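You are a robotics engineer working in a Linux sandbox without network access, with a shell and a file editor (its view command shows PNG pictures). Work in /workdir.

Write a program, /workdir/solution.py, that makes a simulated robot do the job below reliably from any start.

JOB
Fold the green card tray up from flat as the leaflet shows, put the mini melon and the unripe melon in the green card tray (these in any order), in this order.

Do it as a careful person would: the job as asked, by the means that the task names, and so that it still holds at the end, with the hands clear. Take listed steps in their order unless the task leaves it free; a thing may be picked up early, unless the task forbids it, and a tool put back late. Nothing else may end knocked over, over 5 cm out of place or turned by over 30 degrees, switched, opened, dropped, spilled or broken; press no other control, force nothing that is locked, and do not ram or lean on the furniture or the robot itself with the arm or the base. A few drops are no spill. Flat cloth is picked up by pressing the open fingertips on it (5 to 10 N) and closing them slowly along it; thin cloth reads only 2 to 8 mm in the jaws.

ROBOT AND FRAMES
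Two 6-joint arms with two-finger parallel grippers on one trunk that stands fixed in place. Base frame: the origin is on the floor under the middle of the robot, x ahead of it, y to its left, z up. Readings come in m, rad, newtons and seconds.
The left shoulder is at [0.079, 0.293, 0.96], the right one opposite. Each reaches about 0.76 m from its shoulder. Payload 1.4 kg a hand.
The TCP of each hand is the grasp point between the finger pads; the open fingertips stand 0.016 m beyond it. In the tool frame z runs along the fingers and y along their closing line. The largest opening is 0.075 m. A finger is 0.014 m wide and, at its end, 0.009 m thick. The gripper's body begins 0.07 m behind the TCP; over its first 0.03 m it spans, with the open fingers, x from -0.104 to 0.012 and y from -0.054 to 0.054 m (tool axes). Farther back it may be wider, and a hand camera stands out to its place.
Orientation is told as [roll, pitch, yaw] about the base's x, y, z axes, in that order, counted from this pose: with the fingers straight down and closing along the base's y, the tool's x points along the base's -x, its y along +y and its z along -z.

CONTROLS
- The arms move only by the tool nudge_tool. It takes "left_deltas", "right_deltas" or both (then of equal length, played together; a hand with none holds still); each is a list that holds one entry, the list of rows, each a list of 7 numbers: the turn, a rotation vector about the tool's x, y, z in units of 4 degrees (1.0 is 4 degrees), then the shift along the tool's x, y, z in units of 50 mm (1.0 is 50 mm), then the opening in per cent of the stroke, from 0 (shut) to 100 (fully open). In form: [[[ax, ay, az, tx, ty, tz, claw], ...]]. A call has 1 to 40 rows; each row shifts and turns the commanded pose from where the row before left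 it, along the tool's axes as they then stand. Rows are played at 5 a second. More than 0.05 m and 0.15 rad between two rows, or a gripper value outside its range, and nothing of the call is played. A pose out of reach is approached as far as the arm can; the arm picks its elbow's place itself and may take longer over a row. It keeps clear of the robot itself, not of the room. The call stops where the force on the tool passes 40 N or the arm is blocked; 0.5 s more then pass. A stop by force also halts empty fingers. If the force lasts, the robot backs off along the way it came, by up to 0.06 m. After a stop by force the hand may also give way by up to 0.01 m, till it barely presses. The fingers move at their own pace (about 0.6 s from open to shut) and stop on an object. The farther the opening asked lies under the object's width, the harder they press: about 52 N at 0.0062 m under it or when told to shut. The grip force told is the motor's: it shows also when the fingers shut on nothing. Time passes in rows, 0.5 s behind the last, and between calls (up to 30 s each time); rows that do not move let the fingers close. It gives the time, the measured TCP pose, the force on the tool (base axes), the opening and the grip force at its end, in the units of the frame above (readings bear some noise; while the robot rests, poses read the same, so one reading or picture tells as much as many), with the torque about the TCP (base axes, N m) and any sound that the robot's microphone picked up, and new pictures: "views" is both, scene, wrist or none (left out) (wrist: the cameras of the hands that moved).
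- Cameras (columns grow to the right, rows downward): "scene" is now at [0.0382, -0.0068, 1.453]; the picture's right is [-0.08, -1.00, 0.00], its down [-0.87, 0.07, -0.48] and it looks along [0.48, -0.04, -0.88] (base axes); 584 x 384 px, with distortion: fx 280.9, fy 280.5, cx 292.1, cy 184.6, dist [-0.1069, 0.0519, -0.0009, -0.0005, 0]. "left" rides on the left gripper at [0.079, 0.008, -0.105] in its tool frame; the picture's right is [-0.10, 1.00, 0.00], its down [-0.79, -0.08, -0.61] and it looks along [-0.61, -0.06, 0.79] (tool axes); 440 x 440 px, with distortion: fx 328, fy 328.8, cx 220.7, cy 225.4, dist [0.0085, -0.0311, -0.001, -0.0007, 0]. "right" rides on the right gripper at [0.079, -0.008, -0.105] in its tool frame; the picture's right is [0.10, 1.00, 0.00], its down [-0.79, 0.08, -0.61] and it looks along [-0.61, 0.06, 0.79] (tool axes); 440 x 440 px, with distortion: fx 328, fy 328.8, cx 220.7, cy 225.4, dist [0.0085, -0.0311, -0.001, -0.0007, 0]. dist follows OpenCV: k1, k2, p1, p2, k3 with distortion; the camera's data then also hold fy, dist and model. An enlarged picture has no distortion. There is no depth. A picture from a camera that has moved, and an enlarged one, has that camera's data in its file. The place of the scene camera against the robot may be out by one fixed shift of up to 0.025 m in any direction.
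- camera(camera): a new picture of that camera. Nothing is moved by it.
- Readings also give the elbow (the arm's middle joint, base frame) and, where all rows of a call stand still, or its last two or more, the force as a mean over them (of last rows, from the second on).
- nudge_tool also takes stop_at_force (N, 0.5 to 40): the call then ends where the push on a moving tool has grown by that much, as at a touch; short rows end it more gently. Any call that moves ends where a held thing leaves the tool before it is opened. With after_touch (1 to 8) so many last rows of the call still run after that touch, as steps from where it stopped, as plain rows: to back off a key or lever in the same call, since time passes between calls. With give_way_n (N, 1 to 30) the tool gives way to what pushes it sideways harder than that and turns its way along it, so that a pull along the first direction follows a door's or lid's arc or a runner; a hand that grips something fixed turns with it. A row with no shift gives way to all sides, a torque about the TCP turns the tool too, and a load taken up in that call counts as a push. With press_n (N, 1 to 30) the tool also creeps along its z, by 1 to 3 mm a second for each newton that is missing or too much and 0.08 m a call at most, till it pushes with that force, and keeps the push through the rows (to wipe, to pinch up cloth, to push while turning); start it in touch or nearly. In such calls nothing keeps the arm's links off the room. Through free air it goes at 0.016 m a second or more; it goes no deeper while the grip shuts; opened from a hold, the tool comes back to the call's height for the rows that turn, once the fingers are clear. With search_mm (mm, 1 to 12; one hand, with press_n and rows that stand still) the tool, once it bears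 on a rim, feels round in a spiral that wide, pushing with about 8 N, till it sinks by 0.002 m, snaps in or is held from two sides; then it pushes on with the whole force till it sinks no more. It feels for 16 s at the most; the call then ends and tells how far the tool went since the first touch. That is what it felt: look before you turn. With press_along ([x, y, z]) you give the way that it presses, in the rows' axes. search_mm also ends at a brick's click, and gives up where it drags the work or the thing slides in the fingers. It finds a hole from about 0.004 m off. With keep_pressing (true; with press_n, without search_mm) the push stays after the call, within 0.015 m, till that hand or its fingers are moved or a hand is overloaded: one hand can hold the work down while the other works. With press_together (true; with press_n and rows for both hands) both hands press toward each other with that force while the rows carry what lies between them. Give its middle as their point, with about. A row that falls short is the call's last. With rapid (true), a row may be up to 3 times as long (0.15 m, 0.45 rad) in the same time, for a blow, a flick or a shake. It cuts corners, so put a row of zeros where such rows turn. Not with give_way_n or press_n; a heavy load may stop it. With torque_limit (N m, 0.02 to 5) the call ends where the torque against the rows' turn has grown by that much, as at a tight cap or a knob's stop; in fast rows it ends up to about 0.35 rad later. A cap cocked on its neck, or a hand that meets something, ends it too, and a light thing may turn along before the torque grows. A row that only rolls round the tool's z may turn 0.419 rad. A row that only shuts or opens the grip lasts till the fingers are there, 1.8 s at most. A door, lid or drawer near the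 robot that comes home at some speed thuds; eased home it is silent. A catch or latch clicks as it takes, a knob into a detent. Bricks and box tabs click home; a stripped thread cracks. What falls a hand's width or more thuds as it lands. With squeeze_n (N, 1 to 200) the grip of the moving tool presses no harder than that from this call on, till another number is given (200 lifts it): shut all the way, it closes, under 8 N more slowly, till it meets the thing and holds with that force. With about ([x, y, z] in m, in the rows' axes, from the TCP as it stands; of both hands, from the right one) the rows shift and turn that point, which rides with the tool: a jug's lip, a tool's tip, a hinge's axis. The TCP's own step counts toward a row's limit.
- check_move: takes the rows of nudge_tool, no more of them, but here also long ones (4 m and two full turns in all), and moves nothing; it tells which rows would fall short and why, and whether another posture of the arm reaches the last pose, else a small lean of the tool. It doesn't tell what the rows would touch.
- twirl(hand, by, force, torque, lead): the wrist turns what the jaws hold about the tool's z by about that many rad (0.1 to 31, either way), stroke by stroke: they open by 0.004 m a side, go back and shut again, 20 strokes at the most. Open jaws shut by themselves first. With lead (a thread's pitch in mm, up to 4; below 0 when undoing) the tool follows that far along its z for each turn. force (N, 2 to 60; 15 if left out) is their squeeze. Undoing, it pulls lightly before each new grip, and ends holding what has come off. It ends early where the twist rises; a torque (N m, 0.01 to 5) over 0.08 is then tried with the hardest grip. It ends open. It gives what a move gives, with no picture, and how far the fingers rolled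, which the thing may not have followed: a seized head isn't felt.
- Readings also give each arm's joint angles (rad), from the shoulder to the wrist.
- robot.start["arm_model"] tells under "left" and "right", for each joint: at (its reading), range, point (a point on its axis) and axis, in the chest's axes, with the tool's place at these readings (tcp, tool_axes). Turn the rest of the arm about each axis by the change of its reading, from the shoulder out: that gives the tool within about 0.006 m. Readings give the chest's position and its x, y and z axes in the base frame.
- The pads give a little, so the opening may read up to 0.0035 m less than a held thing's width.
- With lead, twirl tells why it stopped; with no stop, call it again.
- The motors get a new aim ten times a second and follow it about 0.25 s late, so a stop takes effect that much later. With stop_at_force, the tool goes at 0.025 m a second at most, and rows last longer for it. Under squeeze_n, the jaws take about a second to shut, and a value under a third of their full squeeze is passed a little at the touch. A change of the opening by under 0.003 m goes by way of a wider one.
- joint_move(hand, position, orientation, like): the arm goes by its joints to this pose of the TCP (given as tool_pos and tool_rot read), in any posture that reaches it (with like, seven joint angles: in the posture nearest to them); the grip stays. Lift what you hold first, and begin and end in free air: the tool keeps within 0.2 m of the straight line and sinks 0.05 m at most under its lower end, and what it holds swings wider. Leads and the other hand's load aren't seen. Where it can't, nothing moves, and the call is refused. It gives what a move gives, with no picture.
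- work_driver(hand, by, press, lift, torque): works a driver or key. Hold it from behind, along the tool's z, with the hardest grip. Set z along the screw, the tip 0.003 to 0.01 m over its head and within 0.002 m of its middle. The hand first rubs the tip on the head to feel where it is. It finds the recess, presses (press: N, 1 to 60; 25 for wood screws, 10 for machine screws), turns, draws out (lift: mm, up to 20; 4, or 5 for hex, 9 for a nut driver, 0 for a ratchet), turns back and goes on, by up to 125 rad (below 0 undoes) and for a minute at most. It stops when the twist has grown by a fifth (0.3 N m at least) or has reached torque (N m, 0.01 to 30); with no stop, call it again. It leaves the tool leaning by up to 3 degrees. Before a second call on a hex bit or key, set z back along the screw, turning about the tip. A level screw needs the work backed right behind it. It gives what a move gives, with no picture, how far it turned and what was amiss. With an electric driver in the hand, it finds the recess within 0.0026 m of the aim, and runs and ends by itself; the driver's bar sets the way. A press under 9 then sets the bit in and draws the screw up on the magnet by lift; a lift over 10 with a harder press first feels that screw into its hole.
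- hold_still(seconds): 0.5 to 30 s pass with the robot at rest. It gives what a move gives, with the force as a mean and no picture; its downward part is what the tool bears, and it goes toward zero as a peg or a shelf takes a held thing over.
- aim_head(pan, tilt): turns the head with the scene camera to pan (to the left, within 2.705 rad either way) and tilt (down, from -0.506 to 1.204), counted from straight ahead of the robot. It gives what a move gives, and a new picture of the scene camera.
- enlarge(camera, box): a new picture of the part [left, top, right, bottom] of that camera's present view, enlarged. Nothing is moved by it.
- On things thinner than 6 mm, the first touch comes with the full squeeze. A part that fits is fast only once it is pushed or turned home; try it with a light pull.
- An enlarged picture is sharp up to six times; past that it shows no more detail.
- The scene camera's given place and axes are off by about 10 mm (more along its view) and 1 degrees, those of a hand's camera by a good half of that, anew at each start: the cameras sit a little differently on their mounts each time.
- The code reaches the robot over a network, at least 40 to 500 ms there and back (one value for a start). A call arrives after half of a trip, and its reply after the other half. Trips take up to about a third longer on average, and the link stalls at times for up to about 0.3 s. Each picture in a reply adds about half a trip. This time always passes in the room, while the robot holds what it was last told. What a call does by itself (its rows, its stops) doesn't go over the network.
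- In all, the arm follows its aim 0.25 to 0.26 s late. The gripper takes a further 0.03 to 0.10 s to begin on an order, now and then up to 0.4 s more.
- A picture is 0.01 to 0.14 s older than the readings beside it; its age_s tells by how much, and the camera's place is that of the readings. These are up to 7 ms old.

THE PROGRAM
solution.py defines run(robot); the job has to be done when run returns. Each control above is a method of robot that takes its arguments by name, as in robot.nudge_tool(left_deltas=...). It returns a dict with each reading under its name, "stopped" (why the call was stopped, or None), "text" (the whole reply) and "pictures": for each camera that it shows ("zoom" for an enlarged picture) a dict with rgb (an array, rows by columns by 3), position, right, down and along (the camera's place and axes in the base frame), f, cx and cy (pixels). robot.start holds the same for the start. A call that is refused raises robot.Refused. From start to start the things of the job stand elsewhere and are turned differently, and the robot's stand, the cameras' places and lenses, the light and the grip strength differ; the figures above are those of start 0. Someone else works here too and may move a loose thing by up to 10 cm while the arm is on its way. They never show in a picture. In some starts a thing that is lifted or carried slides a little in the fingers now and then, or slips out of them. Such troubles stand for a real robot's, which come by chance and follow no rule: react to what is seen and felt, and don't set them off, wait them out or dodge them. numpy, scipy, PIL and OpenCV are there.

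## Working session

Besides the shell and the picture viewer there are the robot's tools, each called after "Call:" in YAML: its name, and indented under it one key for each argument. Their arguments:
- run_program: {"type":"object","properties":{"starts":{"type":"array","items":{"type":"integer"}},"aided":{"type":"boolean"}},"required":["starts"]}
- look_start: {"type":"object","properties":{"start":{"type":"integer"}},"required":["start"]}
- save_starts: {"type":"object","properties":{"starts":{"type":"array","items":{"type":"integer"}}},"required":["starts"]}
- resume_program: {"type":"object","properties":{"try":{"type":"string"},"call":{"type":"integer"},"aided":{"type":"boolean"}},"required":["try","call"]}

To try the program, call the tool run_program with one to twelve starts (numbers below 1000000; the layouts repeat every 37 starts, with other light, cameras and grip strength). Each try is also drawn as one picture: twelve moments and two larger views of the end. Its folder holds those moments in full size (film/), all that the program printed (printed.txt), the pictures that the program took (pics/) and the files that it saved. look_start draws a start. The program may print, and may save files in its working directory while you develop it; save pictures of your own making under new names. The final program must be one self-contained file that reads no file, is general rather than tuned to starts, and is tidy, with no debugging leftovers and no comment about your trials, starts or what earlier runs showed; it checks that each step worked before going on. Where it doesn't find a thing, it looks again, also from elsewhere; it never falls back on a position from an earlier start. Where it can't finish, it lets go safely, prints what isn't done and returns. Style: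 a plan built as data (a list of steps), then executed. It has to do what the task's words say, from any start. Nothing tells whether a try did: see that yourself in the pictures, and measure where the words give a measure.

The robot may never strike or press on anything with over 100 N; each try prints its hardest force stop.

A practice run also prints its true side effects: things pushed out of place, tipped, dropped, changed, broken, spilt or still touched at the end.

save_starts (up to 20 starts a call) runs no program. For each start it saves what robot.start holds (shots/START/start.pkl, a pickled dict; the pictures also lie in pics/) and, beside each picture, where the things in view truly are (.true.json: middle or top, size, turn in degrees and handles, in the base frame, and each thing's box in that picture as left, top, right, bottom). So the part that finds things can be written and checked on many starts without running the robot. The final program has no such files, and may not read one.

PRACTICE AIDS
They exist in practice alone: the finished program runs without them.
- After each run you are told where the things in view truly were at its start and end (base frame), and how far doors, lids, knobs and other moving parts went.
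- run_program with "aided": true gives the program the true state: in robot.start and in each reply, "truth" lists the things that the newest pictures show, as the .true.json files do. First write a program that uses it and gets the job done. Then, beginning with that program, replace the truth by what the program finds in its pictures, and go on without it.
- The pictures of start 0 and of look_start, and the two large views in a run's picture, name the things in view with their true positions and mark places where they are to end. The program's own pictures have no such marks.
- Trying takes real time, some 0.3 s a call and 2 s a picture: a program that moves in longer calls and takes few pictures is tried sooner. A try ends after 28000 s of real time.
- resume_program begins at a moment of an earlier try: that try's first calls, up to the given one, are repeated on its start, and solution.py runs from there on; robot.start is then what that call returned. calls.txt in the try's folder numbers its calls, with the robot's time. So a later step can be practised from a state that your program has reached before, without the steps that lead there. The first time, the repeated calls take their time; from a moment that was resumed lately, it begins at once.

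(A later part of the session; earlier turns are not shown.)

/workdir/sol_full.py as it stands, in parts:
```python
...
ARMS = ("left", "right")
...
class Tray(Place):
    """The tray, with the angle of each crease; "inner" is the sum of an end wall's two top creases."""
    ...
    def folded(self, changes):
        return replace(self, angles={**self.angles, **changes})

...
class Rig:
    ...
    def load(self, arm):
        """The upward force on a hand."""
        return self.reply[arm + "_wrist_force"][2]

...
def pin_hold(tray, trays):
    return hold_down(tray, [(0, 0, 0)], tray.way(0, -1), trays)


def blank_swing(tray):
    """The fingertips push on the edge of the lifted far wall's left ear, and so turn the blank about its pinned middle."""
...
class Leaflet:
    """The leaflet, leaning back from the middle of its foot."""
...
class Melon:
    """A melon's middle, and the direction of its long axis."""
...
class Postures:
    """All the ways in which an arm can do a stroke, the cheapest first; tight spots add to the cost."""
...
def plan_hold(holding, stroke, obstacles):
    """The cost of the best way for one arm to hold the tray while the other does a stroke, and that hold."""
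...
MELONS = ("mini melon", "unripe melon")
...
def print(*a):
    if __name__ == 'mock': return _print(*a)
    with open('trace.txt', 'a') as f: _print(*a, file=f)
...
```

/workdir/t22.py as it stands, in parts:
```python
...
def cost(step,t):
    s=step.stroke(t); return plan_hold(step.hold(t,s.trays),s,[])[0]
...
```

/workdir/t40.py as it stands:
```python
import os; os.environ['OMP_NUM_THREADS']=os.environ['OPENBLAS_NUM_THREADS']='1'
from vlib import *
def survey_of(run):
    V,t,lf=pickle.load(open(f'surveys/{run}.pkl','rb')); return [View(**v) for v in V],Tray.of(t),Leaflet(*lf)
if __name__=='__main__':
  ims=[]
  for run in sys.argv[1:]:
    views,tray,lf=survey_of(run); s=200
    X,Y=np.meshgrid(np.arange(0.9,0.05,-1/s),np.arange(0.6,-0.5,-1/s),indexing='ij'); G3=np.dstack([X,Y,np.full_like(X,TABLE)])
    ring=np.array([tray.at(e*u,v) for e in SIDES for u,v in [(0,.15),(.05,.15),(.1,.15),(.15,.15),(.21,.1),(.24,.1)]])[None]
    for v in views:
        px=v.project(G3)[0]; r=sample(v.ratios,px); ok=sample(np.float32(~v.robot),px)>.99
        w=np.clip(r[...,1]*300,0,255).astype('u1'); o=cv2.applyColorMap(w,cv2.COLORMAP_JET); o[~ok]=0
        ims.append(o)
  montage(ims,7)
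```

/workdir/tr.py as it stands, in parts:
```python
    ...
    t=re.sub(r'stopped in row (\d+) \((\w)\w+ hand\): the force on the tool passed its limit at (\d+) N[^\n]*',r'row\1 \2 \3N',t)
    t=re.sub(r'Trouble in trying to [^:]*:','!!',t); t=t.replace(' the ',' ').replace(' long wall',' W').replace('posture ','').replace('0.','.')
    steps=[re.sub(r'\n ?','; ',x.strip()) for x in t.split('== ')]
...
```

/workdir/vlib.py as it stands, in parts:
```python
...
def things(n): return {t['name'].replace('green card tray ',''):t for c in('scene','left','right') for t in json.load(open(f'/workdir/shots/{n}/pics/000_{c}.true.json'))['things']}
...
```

Call:
run_program:
  starts: [75,80,47,69,45,56,63,62]
  aided: true

```text
start 75: the program ran to its end; ended at 432 s after 216 calls; force stops 0; side effects: none; picture: runs/055_start75/film.png
truly, at the start (base frame, m): green card tray middle [0.43, 0.161, 0.741], turned -91.0 degrees; mini melon middle [0.648, -0.127, 0.772], turned 127.0 degrees; green card tray inside top [0.434, 0.161, 0.743], turned -91.0 degrees; unripe melon middle [0.568, -0.185, 0.772], turned -53.0 degrees; green card tray right inner wall middle [0.426, -0.063, 0.741], turned to 0.0 degrees (shut 90.0, open 0.0); green card tray right front ear middle [0.328, 0.012, 0.741], turned to 0.0 degrees (shut 90.0, open 0.0); green card tray front wall middle [0.329, 0.163, 0.741], turned to 0.0 degrees (shut 90.0, open 0.0); green card tray right wall top middle [0.426, -0.028, 0.741], turned to 0.0 degrees (shut 90.0, open 0.0); green card tray right outer wall middle [0.427, 0.007, 0.741], turned to 0.0 degrees (shut 90.0, open 0.0); green card tray left front ear middle [0.334, 0.314, 0.741], turned to 0.0 degrees (shut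 90.0, open 0.0); green card tray right back ear middle [0.526, 0.009, 0.741], turned to 0.0 degrees (shut 90.0, open 0.0); green card tray left outer wall middle [0.433, 0.316, 0.741], turned to 0.0 degrees (shut 90.0, open 0.0); green card tray back wall middle [0.531, 0.16, 0.741], turned to 0.0 degrees (shut 90.0, open 0.0); green card tray left wall top middle [0.434, 0.351, 0.741], turned to 0.0 degrees (shut 90.0, open 0.0); melon rest middle [0.608, -0.156, 0.744], turned 127.0 degrees; green card tray left inner wall middle [0.434, 0.386, 0.741], turned to 0.0 degrees (shut 90.0, open 0.0)
truly, at the end (base frame, m): green card tray middle [0.381, 0.114, 0.741], turned -59.0 degrees; mini melon middle [0.648, -0.127, 0.772], turned 127.0 degrees; green card tray inside top [0.384, 0.117, 0.743], turned -59.0 degrees; unripe melon middle [0.568, -0.185, 0.772], turned -53.0 degrees; green card tray left back ear middle [0.38, 0.282, 0.773], turned to -39.7 degrees (shut 90.0, open 0.0); green card tray left inner wall middle [0.265, 0.306, 0.742], turned to -0.0 degrees (shut 90.0, open 0.0); green card tray left wall top middle [0.283, 0.277, 0.742], turned to -0.0 degrees (shut 90.0, open 0.0); green card tray left outer wall middle [0.301, 0.247, 0.742], turned to 0.0 degrees (shut 90.0, open 0.0); green card tray left front ear middle [0.235, 0.2, 0.772], turned to -20.5 degrees (shut 90.0, open 0.0); green card tray right front ear middle [0.39, -0.055, 0.772], turned to -18.4 degrees (shut 90.0, open 0.0); green card tray back wall middle [0.438, 0.149, 0.773], turned to 94.6 degrees (shut 90.0, open 0.0); green card tray right inner wall middle [0.497, -0.077, 0.742], turned to -0.0 degrees (shut 90.0, open 0.0); green card tray right wall top middle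 [0.479, -0.048, 0.742], turned to -0.0 degrees (shut 90.0, open 0.0); green card tray right outer wall middle [0.461, -0.018, 0.742], turned to 0.1 degrees (shut 90.0, open 0.0)
truly, parts that move: green card tray right inner wall turns from 90 (shut) to 0 (open) degrees: 0 at the start, 0 to 0 on the way, -0 at the end; green card tray right front ear turns from 90 (shut) to 0 (open) degrees: 0 at the start, -36.7 to 0.1 on the way, -18.4 at the end; green card tray front wall turns from 90 (shut) to 0 (open) degrees: 0 at the start, 0 to 150 on the way, 89 at the end; green card tray right wall top turns from 90 (shut) to 0 (open) degrees: 0 at the start, 0 to 0 on the way, -0 at the end; green card tray right outer wall turns from 90 (shut) to 0 (open) degrees: 0 at the start, 0 to 0.3 on the way, 0.1 at the end; green card tray left front ear turns from 90 (shut) to 0 (open) degrees: 0 at the start, -40.7 to 0 on the way, -20.5 at the end; green card tray right back ear turns from 90 (shut) to 0 (open) degrees: 0 at the start, -71.3 to 0 on the way, -39.7 at the end; green card tray left outer wall turns from 90 (shut) to 0 (open) degrees: 0 at the start, 0 to 0 on the way, 0 at the end

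start 80: the program ran to its end; ended at 609 s after 310 calls; force stops 0; side effects: none; picture: runs/055_start80/film.png
truly, at the start (base frame, m): green card tray middle [0.481, 0.207, 0.741], turned -82.0 degrees; mini melon middle [0.519, -0.167, 0.772], turned -165.0 degrees; green card tray inside top [0.485, 0.208, 0.743], turned -82.0 degrees; unripe melon middle [0.544, -0.263, 0.772], turned 15.0 degrees; green card tray right front ear middle [0.403, 0.044, 0.741], turned to 0.0 degrees (shut 90.0, open 0.0); green card tray right inner wall middle [0.511, -0.015, 0.741], turned to 0.0 degrees (shut 90.0, open 0.0); green card tray left front ear middle [0.363, 0.343, 0.741], turned to 0.0 degrees (shut 90.0, open 0.0); green card tray right wall top middle [0.507, 0.019, 0.741], turned to 0.0 degrees (shut 90.0, open 0.0); melon rest middle [0.532, -0.215, 0.744], turned -165.0 degrees; green card tray left inner wall middle [0.451, 0.429, 0.741], turned to 0.0 degrees (shut 90.0, open 0.0); green card tray right outer wall middle [0.502, 0.054, 0.741], turned to 0.0 degrees (shut 90.0, open 0.0); green card tray left wall top middle [0.456, 0.395, 0.741], turned to 0.0 degrees (shut 90.0, open 0.0); green card tray left outer wall middle [0.46, 0.361, 0.741], turned to 0.0 degrees (shut 90.0, open 0.0); green card tray front wall middle [0.382, 0.194, 0.741], turned to 0.0 degrees (shut 90.0, open 0.0); green card tray right back ear middle [0.6, 0.071, 0.741], turned to 0.0 degrees (shut 90.0, open 0.0); green card tray left back ear middle [0.559, 0.37, 0.741], turned to 0.0 degrees (shut 90.0, open 0.0)
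truly, at the end (base frame, m): green card tray middle [0.448, 0.092, 0.741], turned -18.0 degrees; mini melon middle [0.519, -0.167, 0.772], turned -165.0 degrees; green card tray inside top [0.449, 0.096, 0.743], turned -18.0 degrees; unripe melon middle [0.544, -0.263, 0.772], turned 15.0 degrees; green card tray left back ear middle [0.328, 0.211, 0.771], turned to -12.7 degrees (shut 90.0, open 0.0); melon rest middle [0.532, -0.215, 0.744], turned -165.0 degrees; green card tray back wall middle [0.469, 0.16, 0.773], turned to 86.6 degrees (shut 90.0, open 0.0); green card tray left inner wall middle [0.234, 0.16, 0.742], turned to -0.0 degrees (shut 90.0, open 0.0); green card tray left wall top middle [0.267, 0.149, 0.742], turned to -0.1 degrees (shut 90.0, open 0.0); green card tray left outer wall middle [0.3, 0.139, 0.742], turned to 0.1 degrees (shut 90.0, open 0.0); green card tray front wall middle [0.427, 0.027, 0.773], turned to 91.6 degrees (shut 90.0, open 0.0)
truly, parts that move: green card tray right front ear turns from 90 (shut) to 0 (open) degrees: 0 at the start, -66.3 to 0.2 on the way, -35.8 at the end; green card tray right inner wall turns from 90 (shut) to 0 (open) degrees: 0 at the start, 0 to 0 on the way, -0 at the end; green card tray left front ear turns from 90 (shut) to 0 (open) degrees: 0 at the start, -66.3 to 0.2 on the way, -35.8 at the end; green card tray right wall top turns from 90 (shut) to 0 (open) degrees: 0 at the start, 0 to 0 on the way, -0 at the end; green card tray left inner wall turns from 90 (shut) to 0 (open) degrees: 0 at the start, 0 to 0 on the way, -0 at the end; green card tray right outer wall turns from 90 (shut) to 0 (open) degrees: 0 at the start, 0 to 0.6 on the way, 0 at the end; green card tray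 left wall top turns from 90 (shut) to 0 (open) degrees: 0 at the start, -0.1 to 0 on the way, -0.1 at the end; green card tray left outer wall turns from 90 (shut) to 0 (open) degrees: 0 at the start, 0 to 0.7 on the way, 0.1 at the end

start 47: the program ran to its end; ended at 566 s after 281 calls; force stops 0; side effects: none; picture: runs/055_start47/film.png
truly, at the start (base frame, m): green card tray middle [0.463, 0.218, 0.741], turned -101.0 degrees; mini melon middle [0.446, -0.289, 0.772], turned -38.0 degrees; green card tray inside top [0.467, 0.217, 0.743], turned -101.0 degrees; unripe melon middle [0.509, -0.213, 0.772], turned 142.0 degrees; green card tray right inner wall middle [0.421, -0.002, 0.741], turned to 0.0 degrees (shut 90.0, open 0.0); green card tray right wall top middle [0.427, 0.032, 0.741], turned to 0.0 degrees (shut 90.0, open 0.0); green card tray right front ear middle [0.337, 0.088, 0.741], turned to 0.0 degrees (shut 90.0, open 0.0); green card tray left front ear middle [0.394, 0.385, 0.741], turned to 0.0 degrees (shut 90.0, open 0.0); green card tray right outer wall middle [0.434, 0.066, 0.741], turned to 0.0 degrees (shut 90.0, open 0.0); green card tray left inner wall middle [0.505, 0.438, 0.741], turned to 0.0 degrees (shut 90.0, open 0.0); melon rest middle [0.477, -0.251, 0.744], turned -38.0 degrees; green card tray left wall top middle [0.499, 0.405, 0.741], turned to 0.0 degrees (shut 90.0, open 0.0); green card tray right back ear middle [0.532, 0.051, 0.741], turned to 0.0 degrees (shut 90.0, open 0.0); green card tray left outer wall middle [0.492, 0.37, 0.741], turned to 0.0 degrees (shut 90.0, open 0.0); green card tray front wall middle [0.364, 0.237, 0.741], turned to 0.0 degrees (shut 90.0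, open 0.0); green card tray left back ear middle [0.589, 0.348, 0.741], turned to 0.0 degrees (shut 90.0, open 0.0)
truly, at the end (base frame, m): green card tray middle [0.46, 0.088, 0.741], turned -31.0 degrees; mini melon middle [0.446, -0.289, 0.772], turned -38.0 degrees; green card tray inside top [0.462, 0.092, 0.743], turned -31.0 degrees; unripe melon middle [0.509, -0.213, 0.772], turned 142.0 degrees; green card tray left back ear middle [0.37, 0.232, 0.771], turned to -13.4 degrees (shut 90.0, open 0.0); melon rest middle [0.477, -0.251, 0.744], turned -38.0 degrees; green card tray left inner wall middle [0.267, 0.203, 0.742], turned to -0.0 degrees (shut 90.0, open 0.0); green card tray left wall top middle [0.297, 0.185, 0.742], turned to -0.0 degrees (shut 90.0, open 0.0); green card tray left outer wall middle [0.327, 0.167, 0.742], turned to 0.2 degrees (shut 90.0, open 0.0); green card tray right front ear middle [0.542, -0.059, 0.772], turned to -32.7 degrees (shut 90.0, open 0.0); green card tray back wall middle [0.496, 0.149, 0.773], turned to 87.1 degrees (shut 90.0, open 0.0)
truly, parts that move: green card tray right inner wall turns from 90 (shut) to 0 (open) degrees: 0 at the start, 0 to 0 on the way, -0 at the end; green card tray right wall top turns from 90 (shut) to 0 (open) degrees: 0 at the start, 0 to 0 on the way, -0 at the end; green card tray right front ear turns from 90 (shut) to 0 (open) degrees: 0 at the start, -61.3 to 0.1 on the way, -32.7 at the end; green card tray left front ear turns from 90 (shut) to 0 (open) degrees: 0 at the start, -61.3 to 0 on the way, -32.6 at the end; green card tray right outer wall turns from 90 (shut) to 0 (open) degrees: 0 at the start, 0 to 0.4 on the way, 0 at the end; green card tray left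 inner wall turns from 90 (shut) to 0 (open) degrees: 0 at the start, 0 to 0 on the way, -0 at the end; green card tray left wall top turns from 90 (shut) to 0 (open) degrees: 0 at the start, 0 to 0 on the way, -0 at the end; green card tray right back ear turns from 90 (shut) to 0 (open) degrees: 0 at the start, -29 to 0 on the way, -13.4 at the end

start 69: the program ran to its end; ended at 457 s after 232 calls; force stops 0; side effects: none; picture: runs/055_start69/film.png
truly, at the start (base frame, m): green card tray middle [0.462, 0.202, 0.741], turned -105.0 degrees; mini melon middle [0.459, -0.3, 0.772], turned -28.0 degrees; green card tray inside top [0.466, 0.201, 0.743], turned -105.0 degrees; unripe melon middle [0.507, -0.214, 0.772], turned 152.0 degrees; green card tray right inner wall middle [0.402, -0.014, 0.741], turned to 0.0 degrees (shut 90.0, open 0.0); green card tray right wall top middle [0.411, 0.019, 0.741], turned to 0.0 degrees (shut 90.0, open 0.0); green card tray right front ear middle [0.326, 0.083, 0.741], turned to 0.0 degrees (shut 90.0, open 0.0); green card tray right outer wall middle [0.42, 0.053, 0.741], turned to 0.0 degrees (shut 90.0, open 0.0); melon rest middle [0.483, -0.257, 0.744], turned -28.0 degrees; green card tray left front ear middle [0.406, 0.374, 0.741], turned to 0.0 degrees (shut 90.0, open 0.0); green card tray right back ear middle [0.517, 0.03, 0.741], turned to 0.0 degrees (shut 90.0, open 0.0); green card tray front wall middle [0.365, 0.229, 0.741], turned to 0.0 degrees (shut 90.0, open 0.0); green card tray left wall top middle [0.512, 0.385, 0.741], turned to 0.0 degrees (shut 90.0, open 0.0); green card tray left inner wall middle [0.521, 0.418, 0.741], turned to 0.0 degrees (shut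 90.0, open 0.0); green card tray left outer wall middle [0.503, 0.352, 0.741], turned to 0.0 degrees (shut 90.0, open 0.0); green card tray back wall middle [0.559, 0.175, 0.741], turned to 0.0 degrees (shut 90.0, open 0.0)
truly, at the end (base frame, m): green card tray middle [0.428, 0.152, 0.741], turned -64.0 degrees; mini melon middle [0.459, -0.3, 0.772], turned -28.0 degrees; green card tray inside top [0.431, 0.153, 0.743], turned -64.0 degrees; unripe melon middle [0.507, -0.214, 0.772], turned 152.0 degrees; green card tray left inner wall middle [0.329, 0.353, 0.742], turned to -0.0 degrees (shut 90.0, open 0.0); green card tray left back ear middle [0.438, 0.321, 0.772], turned to -28.8 degrees (shut 90.0, open 0.0); green card tray left front ear middle [0.292, 0.253, 0.771], turned to -12.3 degrees (shut 90.0, open 0.0); green card tray left wall top middle [0.344, 0.322, 0.742], turned to -0.0 degrees (shut 90.0, open 0.0); green card tray left outer wall middle [0.36, 0.291, 0.742], turned to 0.0 degrees (shut 90.0, open 0.0); melon rest middle [0.483, -0.257, 0.744], turned -28.0 degrees; green card tray back wall middle [0.489, 0.182, 0.773], turned to 91.1 degrees (shut 90.0, open 0.0); green card tray right front ear middle [0.424, -0.017, 0.771], turned to -12.3 degrees (shut 90.0, open 0.0); green card tray front wall middle [0.364, 0.12, 0.773], turned to 86.3 degrees (shut 90.0, open 0.0)
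truly, parts that move: green card tray right inner wall turns from 90 (shut) to 0 (open) degrees: 0 at the start, 0 to 0 on the way, -0 at the end; green card tray right wall top turns from 90 (shut) to 0 (open) degrees: 0 at the start, 0 to 0 on the way, -0 at the end; green card tray right front ear turns from 90 (shut) to 0 (open) degrees: 0 at the start, -27.9 to 0.1 on the way, -12.3 at the end; green card tray right outer wall turns from 90 (shut) to 0 (open) degrees: 0 at the start, 0 to 0.2 on the way, 0 at the end; green card tray left front ear turns from 90 (shut) to 0 (open) degrees: 0 at the start, -27.9 to 0 on the way, -12.3 at the end; green card tray right back ear turns from 90 (shut) to 0 (open) degrees: 0 at the start, -55.6 to 0 on the way, -28.8 at the end; green card tray front wall turns from 90 (shut) to 0 (open) degrees: 0 at the start, 0 to 146.4 on the way, 86.3 at the end; green card tray left wall top turns from 90 (shut) to 0 (open) degrees: 0 at the start, 0 to 0 on the way, -0 at the end

start 45: the program ran to its end; ended at 495 s after 237 calls; force stops 0; side effects: none; picture: runs/055_start45/film.png
truly, at the start (base frame, m): green card tray middle [0.504, 0.197, 0.741], turned -97.0 degrees; mini melon middle [0.491, -0.254, 0.772], turned -174.0 degrees; green card tray inside top [0.508, 0.197, 0.743], turned -97.0 degrees; unripe melon middle [0.499, -0.353, 0.772], turned 6.0 degrees; green card tray right inner wall middle [0.475, -0.025, 0.741], turned to 0.0 degrees (shut 90.0, open 0.0); green card tray right front ear middle [0.386, 0.06, 0.741], turned to 0.0 degrees (shut 90.0, open 0.0); green card tray left front ear middle [0.425, 0.36, 0.741], turned to 0.0 degrees (shut 90.0, open 0.0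); green card tray right wall top middle [0.48, 0.009, 0.741], turned to 0.0 degrees (shut 90.0, open 0.0); green card tray left inner wall middle [0.533, 0.42, 0.741], turned to 0.0 degrees (shut 90.0, open 0.0); green card tray right outer wall middle [0.484, 0.043, 0.741], turned to 0.0 degrees (shut 90.0, open 0.0); green card tray left wall top middle [0.528, 0.385, 0.741], turned to 0.0 degrees (shut 90.0, open 0.0); green card tray left outer wall middle [0.524, 0.351, 0.741], turned to 0.0 degrees (shut 90.0, open 0.0); melon rest middle [0.495, -0.304, 0.744], turned -174.0 degrees; green card tray right back ear middle [0.583, 0.035, 0.741], turned to 0.0 degrees (shut 90.0, open 0.0); green card tray front wall middle [0.404, 0.21, 0.741], turned to 0.0 degrees (shut 90.0, open 0.0); green card tray left back ear middle [0.622, 0.334, 0.741], turned to 0.0 degrees (shut 90.0, open 0.0)
truly, at the end (base frame, m): green card tray middle [0.499, 0.022, 0.741], turned -33.0 degrees; mini melon middle [0.491, -0.254, 0.772], turned -174.0 degrees; green card tray inside top [0.501, 0.025, 0.743], turned -33.0 degrees; unripe melon middle [0.499, -0.353, 0.772], turned 6.0 degrees; melon rest middle [0.495, -0.304, 0.744], turned -174.0 degrees; green card tray left back ear middle [0.416, 0.17, 0.771], turned to -18.4 degrees (shut 90.0, open 0.0); green card tray front wall middle [0.462, -0.035, 0.773], turned to 91.2 degrees (shut 90.0, open 0.0); green card tray right front ear middle [0.576, -0.128, 0.772], turned to -30.3 degrees (shut 90.0, open 0.0); green card tray left inner wall middle [0.31, 0.143, 0.742], turned to -0.0 degrees (shut 90.0, open 0.0); green card tray left wall top middle [0.339, 0.125, 0.742], turned to -0.0 degrees (shut 90.0,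 open 0.0); green card tray left front ear middle [0.33, 0.031, 0.772], turned to -30.3 degrees (shut 90.0, open 0.0)
truly, parts that move: green card tray right inner wall turns from 90 (shut) to 0 (open) degrees: 0 at the start, 0 to 0 on the way, -0 at the end; green card tray right front ear turns from 90 (shut) to 0 (open) degrees: 0 at the start, -57.3 to 0.1 on the way, -30.3 at the end; green card tray left front ear turns from 90 (shut) to 0 (open) degrees: 0 at the start, -57.3 to 0.2 on the way, -30.3 at the end; green card tray right wall top turns from 90 (shut) to 0 (open) degrees: 0 at the start, 0 to 0 on the way, -0 at the end; green card tray left inner wall turns from 90 (shut) to 0 (open) degrees: 0 at the start, 0 to 0 on the way, -0 at the end; green card tray right outer wall turns from 90 (shut) to 0 (open) degrees: 0 at the start, 0 to 0.1 on the way, 0 at the end; green card tray left wall top turns from 90 (shut) to 0 (open) degrees: 0 at the start, 0 to 0 on the way, -0 at the end; green card tray left outer wall turns from 90 (shut) to 0 (open) degrees: 0 at the start, 0 to 0.1 on the way, 0 at the end

start 56: the program ran to its end; ended at 455 s after 187 calls; force stops 0; side effects: none; picture: runs/055_start56/film.png
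truly, at the start (base frame, m): green card tray middle [0.516, 0.258, 0.741], turned -112.0 degrees; mini melon middle [0.597, -0.211, 0.772], turned 38.0 degrees; green card tray inside top [0.52, 0.256, 0.743], turned -112.0 degrees; unripe melon middle [0.538, -0.131, 0.772], turned -142.0 degrees; green card tray right inner wall middle [0.434, 0.05, 0.741], turned to 0.0 degrees (shut 90.0, open 0.0); green card tray right wall top middle [0.446, 0.081, 0.741], turned to 0.0 degrees (shut 90.0, open 0.0); green card tray left front ear middle [0.48, 0.435, 0.741], turned to 0.0 degrees (shut 90.0, open 0.0); melon rest middle [0.567, -0.171, 0.744], turned 38.0 degrees; green card tray right outer wall middle [0.459, 0.114, 0.741], turned to 0.0 degrees (shut 90.0, open 0.0); green card tray right front ear middle [0.368, 0.154, 0.741], turned to 0.0 degrees (shut 90.0, open 0.0); green card tray front wall middle [0.423, 0.295, 0.741], turned to 0.0 degrees (shut 90.0, open 0.0); green card tray right back ear middle [0.553, 0.081, 0.741], turned to 0.0 degrees (shut 90.0, open 0.0); green card tray left wall top middle [0.586, 0.434, 0.741], turned to 0.0 degrees (shut 90.0, open 0.0); green card tray left inner wall middle [0.599, 0.466, 0.741], turned to 0.0 degrees (shut 90.0, open 0.0); green card tray left outer wall middle [0.573, 0.402, 0.741], turned to 0.0 degrees (shut 90.0, open 0.0)
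truly, at the end (base frame, m): green card tray middle [0.458, 0.104, 0.741], turned -158.0 degrees; mini melon middle [0.597, -0.211, 0.772], turned 38.0 degrees; green card tray inside top [0.459, 0.1, 0.743], turned -158.0 degrees; unripe melon middle [0.538, -0.131, 0.772], turned -142.0 degrees; green card tray right back ear middle [0.35, -0.026, 0.771], turned to -17.1 degrees (shut 90.0, open 0.0); green card tray front wall middle [0.431, 0.168, 0.773], turned to 88.4 degrees (shut 90.0, open 0.0); green card tray right front ear middle [0.289, 0.12, 0.771], turned to -17.7 degrees (shut 90.0, open 0.0); melon rest middle [0.567, -0.171, 0.744], turned 38.0 degrees; green card tray left front ear middle [0.566, 0.234, 0.771], turned to -17.7 degrees (shut 90.0, open 0.0)
truly, parts that move: green card tray right inner wall turns from 90 (shut) to 0 (open) degrees: 0 at the start, 0 to 0 on the way, -0 at the end; green card tray right wall top turns from 90 (shut) to 0 (open) degrees: 0 at the start, 0 to 0 on the way, -0 at the end; green card tray left front ear turns from 90 (shut) to 0 (open) degrees: 0 at the start, -36.5 to 0.2 on the way, -17.7 at the end; green card tray right outer wall turns from 90 (shut) to 0 (open) degrees: 0 at the start, 0 to 0.9 on the way, 0 at the end; green card tray right front ear turns from 90 (shut) to 0 (open) degrees: 0 at the start, -36.5 to 0 on the way, -17.7 at the end; green card tray front wall turns from 90 (shut) to 0 (open) degrees: 0 at the start, 0 to 149 on the way, 88.4 at the end; green card tray right back ear turns from 90 (shut) to 0 (open) degrees: 0 at the start, -35.6 to 0.2 on the way, -17.1 at the end; green card tray left wall top turns from 90 (shut) to 0 (open) degrees: 0 at the start, -0.1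 to 0 on the way, -0.1 at the end

start 63: the program ran to its end; ended at 644 s after 273 calls; force stops 0; side effects: none; picture: runs/055_start63/film.png
truly, at the start (base frame, m): green card tray middle [0.473, 0.188, 0.741], turned -79.0 degrees; mini melon middle [0.625, -0.246, 0.772], turned 39.0 degrees; green card tray inside top [0.477, 0.189, 0.743], turned -79.0 degrees; unripe melon middle [0.564, -0.169, 0.772], turned -141.0 degrees; green card tray right front ear middle [0.404, 0.022, 0.741], turned to 0.0 degrees (shut 90.0, open 0.0); green card tray left front ear middle [0.347, 0.318, 0.741], turned to 0.0 degrees (shut 90.0, open 0.0); green card tray left inner wall middle [0.431, 0.409, 0.741], turned to 0.0 degrees (shut 90.0, open 0.0); green card tray left wall top middle [0.437, 0.375, 0.741], turned to 0.0 degrees (shut 90.0, open 0.0); green card tray left outer wall middle [0.444, 0.341, 0.741], turned to 0.0 degrees (shut 90.0, open 0.0); green card tray right inner wall middle [0.515, -0.032, 0.741], turned to 0.0 degrees (shut 90.0, open 0.0); green card tray right wall top middle [0.509, 0.002, 0.741], turned to 0.0 degrees (shut 90.0, open 0.0); green card tray right outer wall middle [0.502, 0.036, 0.741], turned to 0.0 degrees (shut 90.0, open 0.0); green card tray front wall middle [0.374, 0.17, 0.741], turned to 0.0 degrees (shut 90.0, open 0.0); green card tray left back ear middle [0.542, 0.355, 0.741], turned to 0.0 degrees (shut 90.0, open 0.0); melon rest middle [0.594, -0.208, 0.744], turned 39.0 degrees
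truly, at the end (base frame, m): green card tray middle [0.442, 0.088, 0.741], turned -127.0 degrees; mini melon middle [0.625, -0.246, 0.772], turned 39.0 degrees; green card tray inside top [0.446, 0.086, 0.743], turned -127.0 degrees; unripe melon middle [0.564, -0.169, 0.772], turned -141.0 degrees; green card tray right back ear middle [0.414, -0.078, 0.771], turned to -14.0 degrees (shut 90.0, open 0.0); green card tray right inner wall middle [0.307, -0.091, 0.742], turned to -0.0 degrees (shut 90.0, open 0.0); green card tray left front ear middle [0.466, 0.257, 0.771], turned to -23.8 degrees (shut 90.0, open 0.0); green card tray right wall top middle [0.328, -0.063, 0.742], turned to -0.0 degrees (shut 90.0, open 0.0); green card tray right outer wall middle [0.349, -0.035, 0.742], turned to 0.1 degrees (shut 90.0, open 0.0); melon rest middle [0.594, -0.208, 0.744], turned 39.0 degrees; green card tray right front ear middle [0.287, 0.02, 0.771], turned to -23.8 degrees (shut 90.0, open 0.0); green card tray front wall middle [0.386, 0.131, 0.773], turned to 87.6 degrees (shut 90.0, open 0.0)
truly, parts that move: green card tray right front ear turns from 90 (shut) to 0 (open) degrees: 0 at the start, -47.4 to 0.1 on the way, -23.8 at the end; green card tray left front ear turns from 90 (shut) to 0 (open) degrees: 0 at the start, -47.4 to 0.3 on the way, -23.8 at the end; green card tray left inner wall turns from 90 (shut) to 0 (open) degrees: 0 at the start, 0 to 0 on the way, 0 at the end; green card tray left wall top turns from 90 (shut) to 0 (open) degrees: 0 at the start, 0 to 0 on the way, -0 at the end; green card tray left outer wall turns from 90 (shut) to 0 (open) degrees: 0 at the start, 0 to 0.3 on the way, 0 at the end; green card tray right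 inner wall turns from 90 (shut) to 0 (open) degrees: 0 at the start, 0 to 0 on the way, -0 at the end; green card tray right wall top turns from 90 (shut) to 0 (open) degrees: 0 at the start, 0 to 0 on the way, -0 at the end; green card tray right outer wall turns from 90 (shut) to 0 (open) degrees: 0 at the start, 0 to 0.4 on the way, 0.1 at the end

start 62: the program ran to its end; ended at 473 s after 216 calls; force stops 0; side effects: none; picture: runs/055_start62/film.png
truly, at the start (base frame, m): green card tray middle [0.274, 0.144, 0.741], turned -77.0 degrees; mini melon middle [0.675, -0.143, 0.772], turned -8.0 degrees; green card tray inside top [0.278, 0.145, 0.743], turned -77.0 degrees; unripe melon middle [0.69, -0.045, 0.772], turned 172.0 degrees; green card tray back wall middle [0.372, 0.167, 0.741], turned to 0.0 degrees (shut 90.0, open 0.0); green card tray front wall middle [0.176, 0.121, 0.741], turned to 0.0 degrees (shut 90.0, open 0.0); green card tray left outer wall middle [0.238, 0.295, 0.741], turned to 0.0 degrees (shut 90.0, open 0.0); green card tray left back ear middle [0.336, 0.314, 0.741], turned to 0.0 degrees (shut 90.0, open 0.0); green card tray right outer wall middle [0.31, -0.007, 0.741], turned to 0.0 degrees (shut 90.0, open 0.0); green card tray left wall top middle [0.23, 0.329, 0.741], turned to 0.0 degrees (shut 90.0, open 0.0); green card tray right back ear middle [0.405, 0.02, 0.741], turned to 0.0 degrees (shut 90.0, open 0.0); green card tray left front ear middle [0.143, 0.268, 0.741], turned to 0.0 degrees (shut 90.0, open 0.0); green card tray right front ear middle [0.212, -0.026, 0.741], turned to 0.0 degrees (shut 90.0, open 0.0); green card tray right wall top middle [0.318, -0.041, 0.741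], turned to 0.0 degrees (shut 90.0, open 0.0); green card tray left inner wall middle [0.222, 0.362, 0.741], turned to 0.0 degrees (shut 90.0, open 0.0); green card tray right inner wall middle [0.326, -0.074, 0.741], turned to 0.0 degrees (shut 90.0, open 0.0)
truly, at the end (base frame, m): green card tray middle [0.36, -0.002, 0.741], turned -54.0 degrees; mini melon middle [0.675, -0.143, 0.772], turned -8.0 degrees; unripe melon middle [0.69, -0.045, 0.772], turned 172.0 degrees; green card tray right front ear middle [0.38, -0.172, 0.77], turned to -23.9 degrees (shut 90.0, open 0.0); leaflet middle [0.555, 0.335, 0.873], turned -58.0 degrees; green card tray right inner wall middle [0.493, -0.183, 0.742], turned to -0.0 degrees (shut 90.0, open 0.0); green card tray right wall top middle [0.472, -0.155, 0.742], turned to -0.0 degrees (shut 90.0, open 0.0); green card tray front wall middle [0.302, -0.044, 0.773], turned to 84.8 degrees (shut 90.0, open 0.0); green card tray right outer wall middle [0.452, -0.127, 0.742], turned to 0.2 degrees (shut 90.0, open 0.0); green card tray right back ear middle [0.512, -0.077, 0.771], turned to -13.5 degrees (shut 90.0, open 0.0)
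truly, parts that move: green card tray back wall turns from 90 (shut) to 0 (open) degrees: 0 at the start, 0 to 147.4 on the way, 87.2 at the end; green card tray front wall turns from 90 (shut) to 0 (open) degrees: 0 at the start, 0 to 151.7 on the way, 84.8 at the end; green card tray left outer wall turns from 90 (shut) to 0 (open) degrees: 0 at the start, 0 to 1 on the way, 0 at the end; green card tray left back ear turns from 90 (shut) to 0 (open) degrees: 0 at the start, -29.2 to 0.7 on the way, -13.5 at the end; green card tray right outer wall turns from 90 (shut) to 0 (open) degrees: 0 at the start, 0 to 0.7 on the way, 0.2 at the end; green card tray left wall top turns from 90 (shut) to 0 (open) degrees: 0 at the start, -0.1 to 0 on the way, -0 at the end; green card tray right back ear turns from 90 (shut) to 0 (open) degrees: 0 at the start, -29.2 to 0 on the way, -13.5 at the end; green card tray left front ear turns from 90 (shut) to 0 (open) degrees: 0 at the start, -47.3 to 0.2 on the way, -23.9 at the end
```

```bash
cd /workdir; cat tr.py; for n in 75 80 47 69 45 56 63 62; do echo "--- $n"; grep -E "^==|Trouble|Stopped|SEE|STOP|MOVED" runs/055_start$n/trace.txt | sed -E 's/ \[[-+]1[^]]*\]//g; s/ s[01]\.[0-9]+W? d\[[^]]*\]//; s/ off [0-9]+mm//; s/E[-+]{2}[-+][0-9]+ ?//g; s/ the / /; s/ long wall//; s/#[0-9]+ ([0-9]+s )?//' | tr '\n' ' ' | sed 's/  */ /g; s/SEE [lr] //g' ; echo; done
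```

```text
"""tr.py RUN STARTS [from-regex [to-regex]] : one line per step"""
import sys,re
run=sys.argv[1]
for s in sys.argv[2].split(','):
    t=open(f'/workdir/runs/{run}_start{s}/trace.txt').read()
    t=re.sub(r'\[-1 E[^]]* O-?[01] I-?[012](\(t-?[01]\))?\](?= ?\[\+1 E[^]]* O\d\d)','',t); t=re.sub(r' O-?[01] I-?[012](\(t-?[012]\))?','',t)
    t=re.sub(r'\. +',' ',t); t=t.replace('.]',']'); t=re.sub(r'\[ +','[',t); t=re.sub(r'(w\d+) \(0\.[0-9,.-]*\)',r'\1',t); t=re.sub(r' +',' ',t)
    if '-v' not in sys.argv: t=re.sub(r' ?s0\.[789]\d d\[[^]]*\]( off \d+mm)? ?',' ',t); t=re.sub(r' aim \w *\n','',t); t=re.sub(r' ?s(0\.\d\dW?) d\[[^]]*\]',r' s\1',t)
    t=re.sub(r'stopped in row (\d+) \((\w)\w+ hand\): the force on the tool passed its limit at (\d+) N[^\n]*',r'row\1 \2 \3N',t)
    t=re.sub(r'Trouble in trying to [^:]*:','!!',t); t=t.replace(' the ',' ').replace(' long wall',' W').replace('posture ','').replace('0.','.')
    steps=[re.sub(r'\n ?','; ',x.strip()) for x in t.split('== ')]
    a=[x for x in sys.argv[3:] if x!='-v']; on=not a
    print('---',s)
    for x in steps:
        if a and re.search(a[0],x): on=True
        if len(a)>1 and on and re.search(a[1],x): break
        if on: print(x[:900])
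--- 75
== lift far (0.437,0.162,-92) W4,13 W-+4 == drag to (0.407,0.132,-92) W (0.413,0.128,-92) W2,12 == turn blank aslant MOVED tray is not as it was l [-277. -98. 329.] F[-0. 0. -1.] w75.0 == turn blank aslant (0.398,0.124,-69) W6,24 W-+6 W++10 O-+4 == turn blank aslant (0.390,0.121,-60) W6,27 W-+6 W++13 == lift near (0.389,0.119,-60) W21,24 W++9 == fold near (0.390,0.116,-60) W90,19 W++5 == fold far (0.385,0.114,-60) W91,95 (0.388,0.114,-59) W89,96 
--- 80
== drag to (0.420,0.151,-81) W (0.428,0.151,-82) W2,-3 == lift far (0.430,0.149,-81) W4,11 W-+4 == turn blank aslant Trouble in trying to turn blank aslant: the arms cannot reach that part of the tray (0.429,0.152,-81) W4,11 W-+4 == turn blank aslant Trouble in trying to turn blank aslant: the arms cannot reach that part of the tray (0.429,0.152,-81) W4,12 W-+4 == turn blank aslant Trouble in trying to turn blank aslant: the arms cannot reach that part of the tray (0.429,0.152,-81) W4,12 W-+4 == drag to (0.489,0.182,-81) W (0.488,0.187,-81) W3,13 == lift near (0.495,0.187,-79) W3,13 == drag to (0.495,0.157,-79) W (0.495,0.152,-79) W3,13 == lift near (0.500,0.151,-77) W3,13 == lift near (0.504,0.148,-76) W10,14 == fold near (0.504,0.149,-76) W10,15 == lift near (0.507,0.147,-76) W27,15 == fold near (0.506,0.150,-76) W92,14 == drag to (0.416,0.150,-66) W (0.422,0.153,-66) W90,13 == fold far Trouble in trying to fold far: the right hand did not get where it was sent (0.422,0.152,-66) W89,10 W+-4 == drag to (0.452,0.092,-16) W (0.448,0.095,-16) W91,11 == fold far (0.449,0.096,-16) W91,88 (0.448,0.097,-16) W91,89 
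--- 47
== drag to (0.428,0.129,-101) (0.429,0.126,-101) W1,-4 W+-4 == lift far Trouble in trying to lift far: a pose is out of the left arm's reach (0.431,0.127,-101) W2,-3 W+-4 == lift far (0.437,0.127,-100) W2,17 == drag to (0.407,0.127,-100) (0.407,0.125,-102) W2,17 == turn blank aslant (0.390,0.137,-83) W4,20 W-+4 W++7 == drag to (0.420,0.137,-83) W (0.428,0.141,-82) W5,20 W-+5 W++7 == turn blank aslant (0.419,0.140,-60) W7,23 W-+7 W++11 == drag to (0.449,0.140,-60) W (0.458,0.146,-57) W7,24 W-+7 W++11 == lift near (0.457,0.146,-57) W23,25 W++12 == fold near (0.457,0.147,-57) W93,25 W++12 O++4 == drag to (0.457,0.087,-27) W (0.458,0.089,-31) W92,27 W++14 == fold far (0.456,0.091,-31) W92,88 O++4 (0.456,0.091,-30) W91,89 
--- 69
== drag to (0.377,0.109,-106) (0.397,0.116,-107) W0,-2 == drag to (0.377,0.109,-106) (0.379,0.106,-107) W0,-2 == lift far (0.380,0.106,-108) W1,16 == turn blank aslant (0.359,0.111,-86) W1,21 W++9 == drag to (0.389,0.111,-86) W (0.391,0.110,-87) W0,19 W++7 == turn blank aslant (0.372,0.110,-66) W1,22 W++11 == drag to (0.432,0.140,-66) W (0.433,0.148,-64) W2,23 W++11 == lift near (0.433,0.148,-65) W20,22 W++10 == fold near (0.433,0.148,-65) W86,22 W++10 O-+4 == fold far (0.433,0.148,-64) W87,91 (0.432,0.148,-64) W86,92 
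--- 45
== drag to (0.448,0.073,-98) W (0.461,0.089,-98) W1,-3 == drag to (0.448,0.073,-98) W (0.444,0.065,-98) W1,-3 == lift far (0.447,0.066,-98) W1,19 W++5 == drag to (0.477,0.066,-98) W (0.489,0.067,-96) W1,19 W++5 == turn blank aslant (0.471,0.071,-73) W4,22 W-+4 W++10 == turn blank aslant Trouble in trying to turn blank aslant: there is no room to turn the blank (0.470,0.068,-73) W5,15 W-+5 == turn blank aslant Trouble in trying to turn blank aslant: there is no room to turn the blank (0.469,0.068,-73) W6,15 W-+6 == lift near (0.471,0.070,-72) W24,15 == fold near (0.473,0.071,-72) W91,15 == drag to (0.503,0.011,-32) W (0.504,0.016,-33) W91,13 == fold far (0.502,0.019,-33) W91,90 (0.502,0.020,-33) W91,90 
--- 56
== drag to (0.424,0.110,-111) (0.428,0.124,-114) W3,-2 == drag to (0.424,0.110,-111) (0.420,0.102,-114) W4,-2 W-+4 == lift far (0.420,0.102,-113) W6,14 W-+6 == turn blank aslant Trouble in trying to turn blank aslant: there is no room to turn the blank (0.419,0.102,-113) W6,14 W-+6 == turn blank aslant Trouble in trying to turn blank aslant: there is no room to turn the blank (0.419,0.102,-113) W6,14 W-+6 == turn blank aslant Trouble in trying to turn blank aslant: there is no room to turn the blank (0.419,0.102,-113) W6,15 W-+6 == lift near (0.420,0.103,-114) W23,15 == fold near (0.426,0.104,-116) W87,13 == drag to (0.456,0.104,-156) (0.459,0.107,-157) W88,13 == fold far (0.459,0.106,-157) W87,89 (0.460,0.106,-157) W87,91 
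--- 63
== drag to (0.446,0.221,-80) W (0.459,0.222,-80) W2,-4 W+-4 == lift far Trouble in trying to lift far: the left hand did not get down to its place (0.466,0.224,-81) W3,-3 == lift far STOP stopped in row 16 (left hand): arm was blocked; the commanded pose is now the measured Trouble in trying to lift far: the left hand was stopped: stopped in row 16 (left hand): the arm was blocked; the commanded pose is now the measured one STOP stopped in row 2 (left hand): arm was blocked; the commanded pose is now the measured STOP stopped in row 16 (left hand): arm was blocked; the commanded pose is now the measured (0.468,0.226,-81) W4,-3 == lift far (0.468,0.228,-78) W4,10 W-+4 W+-4 == drag to (0.438,0.138,-78) W (0.440,0.138,-79) W5,10 W-+5 W+-5 == turn blank aslant Trouble in trying to turn blank aslant: the arms cannot reach that part of the tray (0.440,0.137,-79) W7,10 W-+7 W+-5 == turn blank aslant Trouble in trying to turn blank aslant: the arms cannot reach that part of the tray (0.439,0.137,-79) W8,10 W-+8 W+-4 == turn blank aslant MOVED tray is not as it was l F[1. 8. 1.] w74.9 == turn blank aslant Trouble in trying to turn blank aslant: the arms cannot reach that part of the tray (0.440,0.138,-79) W9,20 W-+9 W++6 == drag to (0.410,0.138,-79) W (0.413,0.133,-78) W10,19 W-+10 W++5 == lift near (0.426,0.128,-73) W23,20 W++6 == fold near (0.436,0.125,-70) W90,17 O-+4 == drag to (0.436,0.095,-130) (0.442,0.091,-128) W88,16 == fold far (0.443,0.092,-128) W87,90 (0.444,0.090,-128) W87,90 
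--- 62
== drag to (0.387,-0.022,-76) (0.384,-0.011,-74) W-1,-2 == lift far (0.388,-0.013,-74) W1,4 == lift far (0.386,-0.011,-74) W2,20 == turn blank aslant (0.369,-0.015,-60) W2,15 == drag to (0.399,-0.015,-60) (0.409,-0.018,-59) W2,16 == lift near (0.410,-0.019,-59) W20,15 == fold near (0.412,-0.017,-60) W90,13 == drag to (0.352,-0.017,-50) (0.360,-0.017,-55) W89,14 == fold far (0.357,-0.017,-54) W84,84 (0.355,-0.017,-53) W84,89 
```

```bash
cd /workdir && python3 tr.py 055 63 . "turn blank" -v; python3 tr.py 055 47 . "turn blank" -v; cat t11.py; cat > t44.py <<'E'
from t40 import *
lf=pickle.load(open('leaf.pkl','rb'))
for N,pl in ((6,(.429,.152,-81)),(26,(.44,.137,-79)),(1,(.413,.128,-92)),(32,(.391,.11,-87))):
    T=things(N); obs=[Leaflet(*lf[N])]+[Melon(np.array(T[k]['centre']),np.radians(T[k]['yaw'])) for k in MELONS]
    tray=Tray(pl[0],pl[1],np.radians(pl[2])).folded({('wall',1):.2})
    st=blank_swing(tray); h=pin_hold(tray,[])
    for o in (obs,[]):
        print(N,plan_hold(h,st,o)[0],[(a,len(P),P.cost[:1]) for a in ARMS for P in [Postures(a,st,o)]],[(a,len(P),P.cost[:1]) for a in ARMS for P in [Postures(a,h,o)]])
E
python3 t44.py
```

```text
--- 63
survey (.476,.191,-80) W2,-3 [+1 E0,-2] share .92 6mm scene [-3 9 -13 17 -28 -14] mounts {'l': [1.0, 8.0, 5.0], 'r': [-.0, .0, -2.0]}; melons m [.62 -.244 .771] off [-5 2 -1] -1 u [.56 -.165 .771] off [-4 4 -1] 0; leaflet [.703 .198] -16 False
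#23 drag to (.446,.221,-80) W; aim l s.91 d[-3 2 -1] off 6mm ; SEE l (.459,.222,-80) W2,-4 s.91W d[-1 1 -0] off 5mm W+-4
#36 113s lift far W; aim r s.90 d[2 -3 2] off 6mm W+-4; aim l s.60W d[0 0 0] off 6mm ; hold [86 -24] l at [78 129 -14] z(.25,.10) x-2; !! left hand did not get down to its place; SEE l (.466,.224,-81) W3,-3 [-1 E2,-1] [+1 E1,-2] s.92 d[1 -0 1] off 6mm
#63 172s lift far W; aim r s.91 d[0 -2 2] off 8mm ; STOP #72 stopped in row 16 (left hand): arm was blocked; commanded pose is now measured; !! left hand was stopped: stopped in row 16 (left hand): arm was blocked; commanded pose is now measured one; STOP #73 stopped in row 2 (left hand): arm was blocked; commanded pose is now measured ; STOP #77 stopped in row 16 (left hand): arm was blocked; commanded pose is now measured; SEE l (.468,.226,-81) W4,-3 [-1 E4,-1] s.92 d[1 -0 1] off 5mm E--+4
#82 216s lift far W; aim r s.90 d[1 -2 2] off 7mm E--+4; aim l s.72W d[0 0 -0] off 5mm E--+4; hold [86 -25] l at [-4 129 -13] z(.13,.19) x178; at edge 1 dz -9 True l [-3 137 -8] F[-2 1 4] w.0; lifted l [-11 116 32] F[-1 11 -2] w.0 (.461,.226,-77) W0,38 ; SEE l (.468,.228,-78) W4,10 [-1 E4,0] s.91W d[-7 1 -3] off 8mm W-+4 W+-4 E--+4
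#111 drag to (.438,.138,-78) W; aim l s.92 d[1 -1 -2] off 5mm W-+5 W+-4 E--+4; SEE l (.440,.138,-79) W5,10 [-1 E4,0] s.87W d[1 0 -2] off 4mm W-+5 W+-5 E--+4
--- 47
survey (.458,.219,-101) W1,-4 [+1 E-1,-2] share .91 6mm W+-4 scene [-1 8 -3 -15 -13 21] mounts {'l': [-8.0, 1.0, 4.0], 'r': [2.0, 3.0, 2.0]}; melons m [.442 -.286 .771] off [-4 3 -1] 2 u [.506 -.211 .771] off [-3 2 -1] -1; leaflet [.794 .282] 8 False
#23 drag to (.428,.129,-101) ; aim l s.91 d[-2 0 1] off 4mm W+-4; SEE l (.429,.126,-101) W1,-4 [-1 E2,1] [+1 E-1,-2] s.90W d[-1 0 -1] off 5mm W+-4
#36 102s lift far W; aim r s.88 d[-1 1 -3] off 4mm W+-4; aim l s.96 d[-4 1 -0] off 3mm W+-4; hold [87 -14] l at [48 137 -3] z(.25,.10) x-1; !! a pose is out of left arm's reach; SEE l (.431,.127,-101) W2,-3 [+1 E-1,-3 O0 I-3(t-0)] s.90 d[1 -0 0] off 6mm W+-4
#60 144s lift far W; aim r s.87 d[-1 0 -1] off 5mm W+-4; aim l s.95 d[-3 1 -0] off 3mm W+-4; hold [86 -14] l at [47 137 -3] z(.25,.19) x-3; at edge 2 dz -1 True l [51 144 -0] F[-3 7 6] w.0; lifted l [50 126 41] F[-0 11 -2] w.0 (.439,.127,-101) W0,40 ; SEE l (.437,.127,-100) W2,17 [-1 E1,2 O2 I1(t-0)] [+1 E-1,-3 O0 I-3(t-0)] s.94 d[-4 1 1] off 3mm
#84 drag to (.407,.127,-100) ; aim l s.89 d[0 0 1] off 6mm ; SEE l (.407,.125,-102) W2,17 [-1 E2,2] [+1 E-1,-3 O0 I-3(t-0)] s.91W d[0 -0 0] off 5mm
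from vlib import *
run,a,b=sys.argv[1],int(sys.argv[2]),int(sys.argv[3])
for it in log_of(run):
    if it[0]=='call' and a<=it[1]<=b and not it[5]:
        k,r=it[3],it[4]; arm=next((n[:-7] for n in k if n.endswith('_deltas')),k.get('hand','left'))
        rows=np.array(k.get(arm+'_deltas',[[[0]*7]])[0])
        print(it[1],it[2][:5],arm[0],len(rows),f"len {length(rows[:,3:6]).sum()*50:.0f}",{n:v for n,v in k.items() if n in('press_n','squeeze_n')},f"{r['clock']:.1f}",*[f"{x[0]} {(pose_of(r,x).tip*1e3).round()} F{np.round(r[x+'_wrist_force'])} w{r[x+'_gripper_width']*1e3:.1f} g{r[x+'_finger_force']:.0f}" for x in ARMS],r['heard'])
6 inf [('left', 29, array([0.1])), ('right', 0, array([], dtype=float64))] [('left', 71, array([0.])), ('right', 0, array([], dtype=float64))]
6 inf [('left', 29, array([0.1])), ('right', 0, array([], dtype=float64))] [('left', 71, array([0.])), ('right', 0, array([], dtype=float64))]
26 inf [('left', 25, array([0.1])), ('right', 0, array([], dtype=float64))] [('left', 70, array([0.])), ('right', 0, array([], dtype=float64))]
26 inf [('left', 25, array([0.1])), ('right', 0, array([], dtype=float64))] [('left', 70, array([0.])), ('right', 0, array([], dtype=float64))]
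1 2.122168394551037 [('left', 24, array([0.1])), ('right', 0, array([], dtype=float64))] [('left', 72, array([0.])), ('right', 4, array([1.5]))]
1 2.122168394551037 [('left', 24, array([0.1])), ('right', 0, array([], dtype=float64))] [('left', 72, array([0.])), ('right', 4, array([1.5]))]
32 1.4141880000000002 [('left', 32, array([0.1])), ('right', 0, array([], dtype=float64))] [('left', 71, array([0.])), ('right', 12, array([0.8]))]
32 1.4141880000000002 [('left', 32, array([0.1])), ('right', 0, array([], dtype=float64))] [('left', 71, array([0.])), ('right', 12, array([0.8]))]
```

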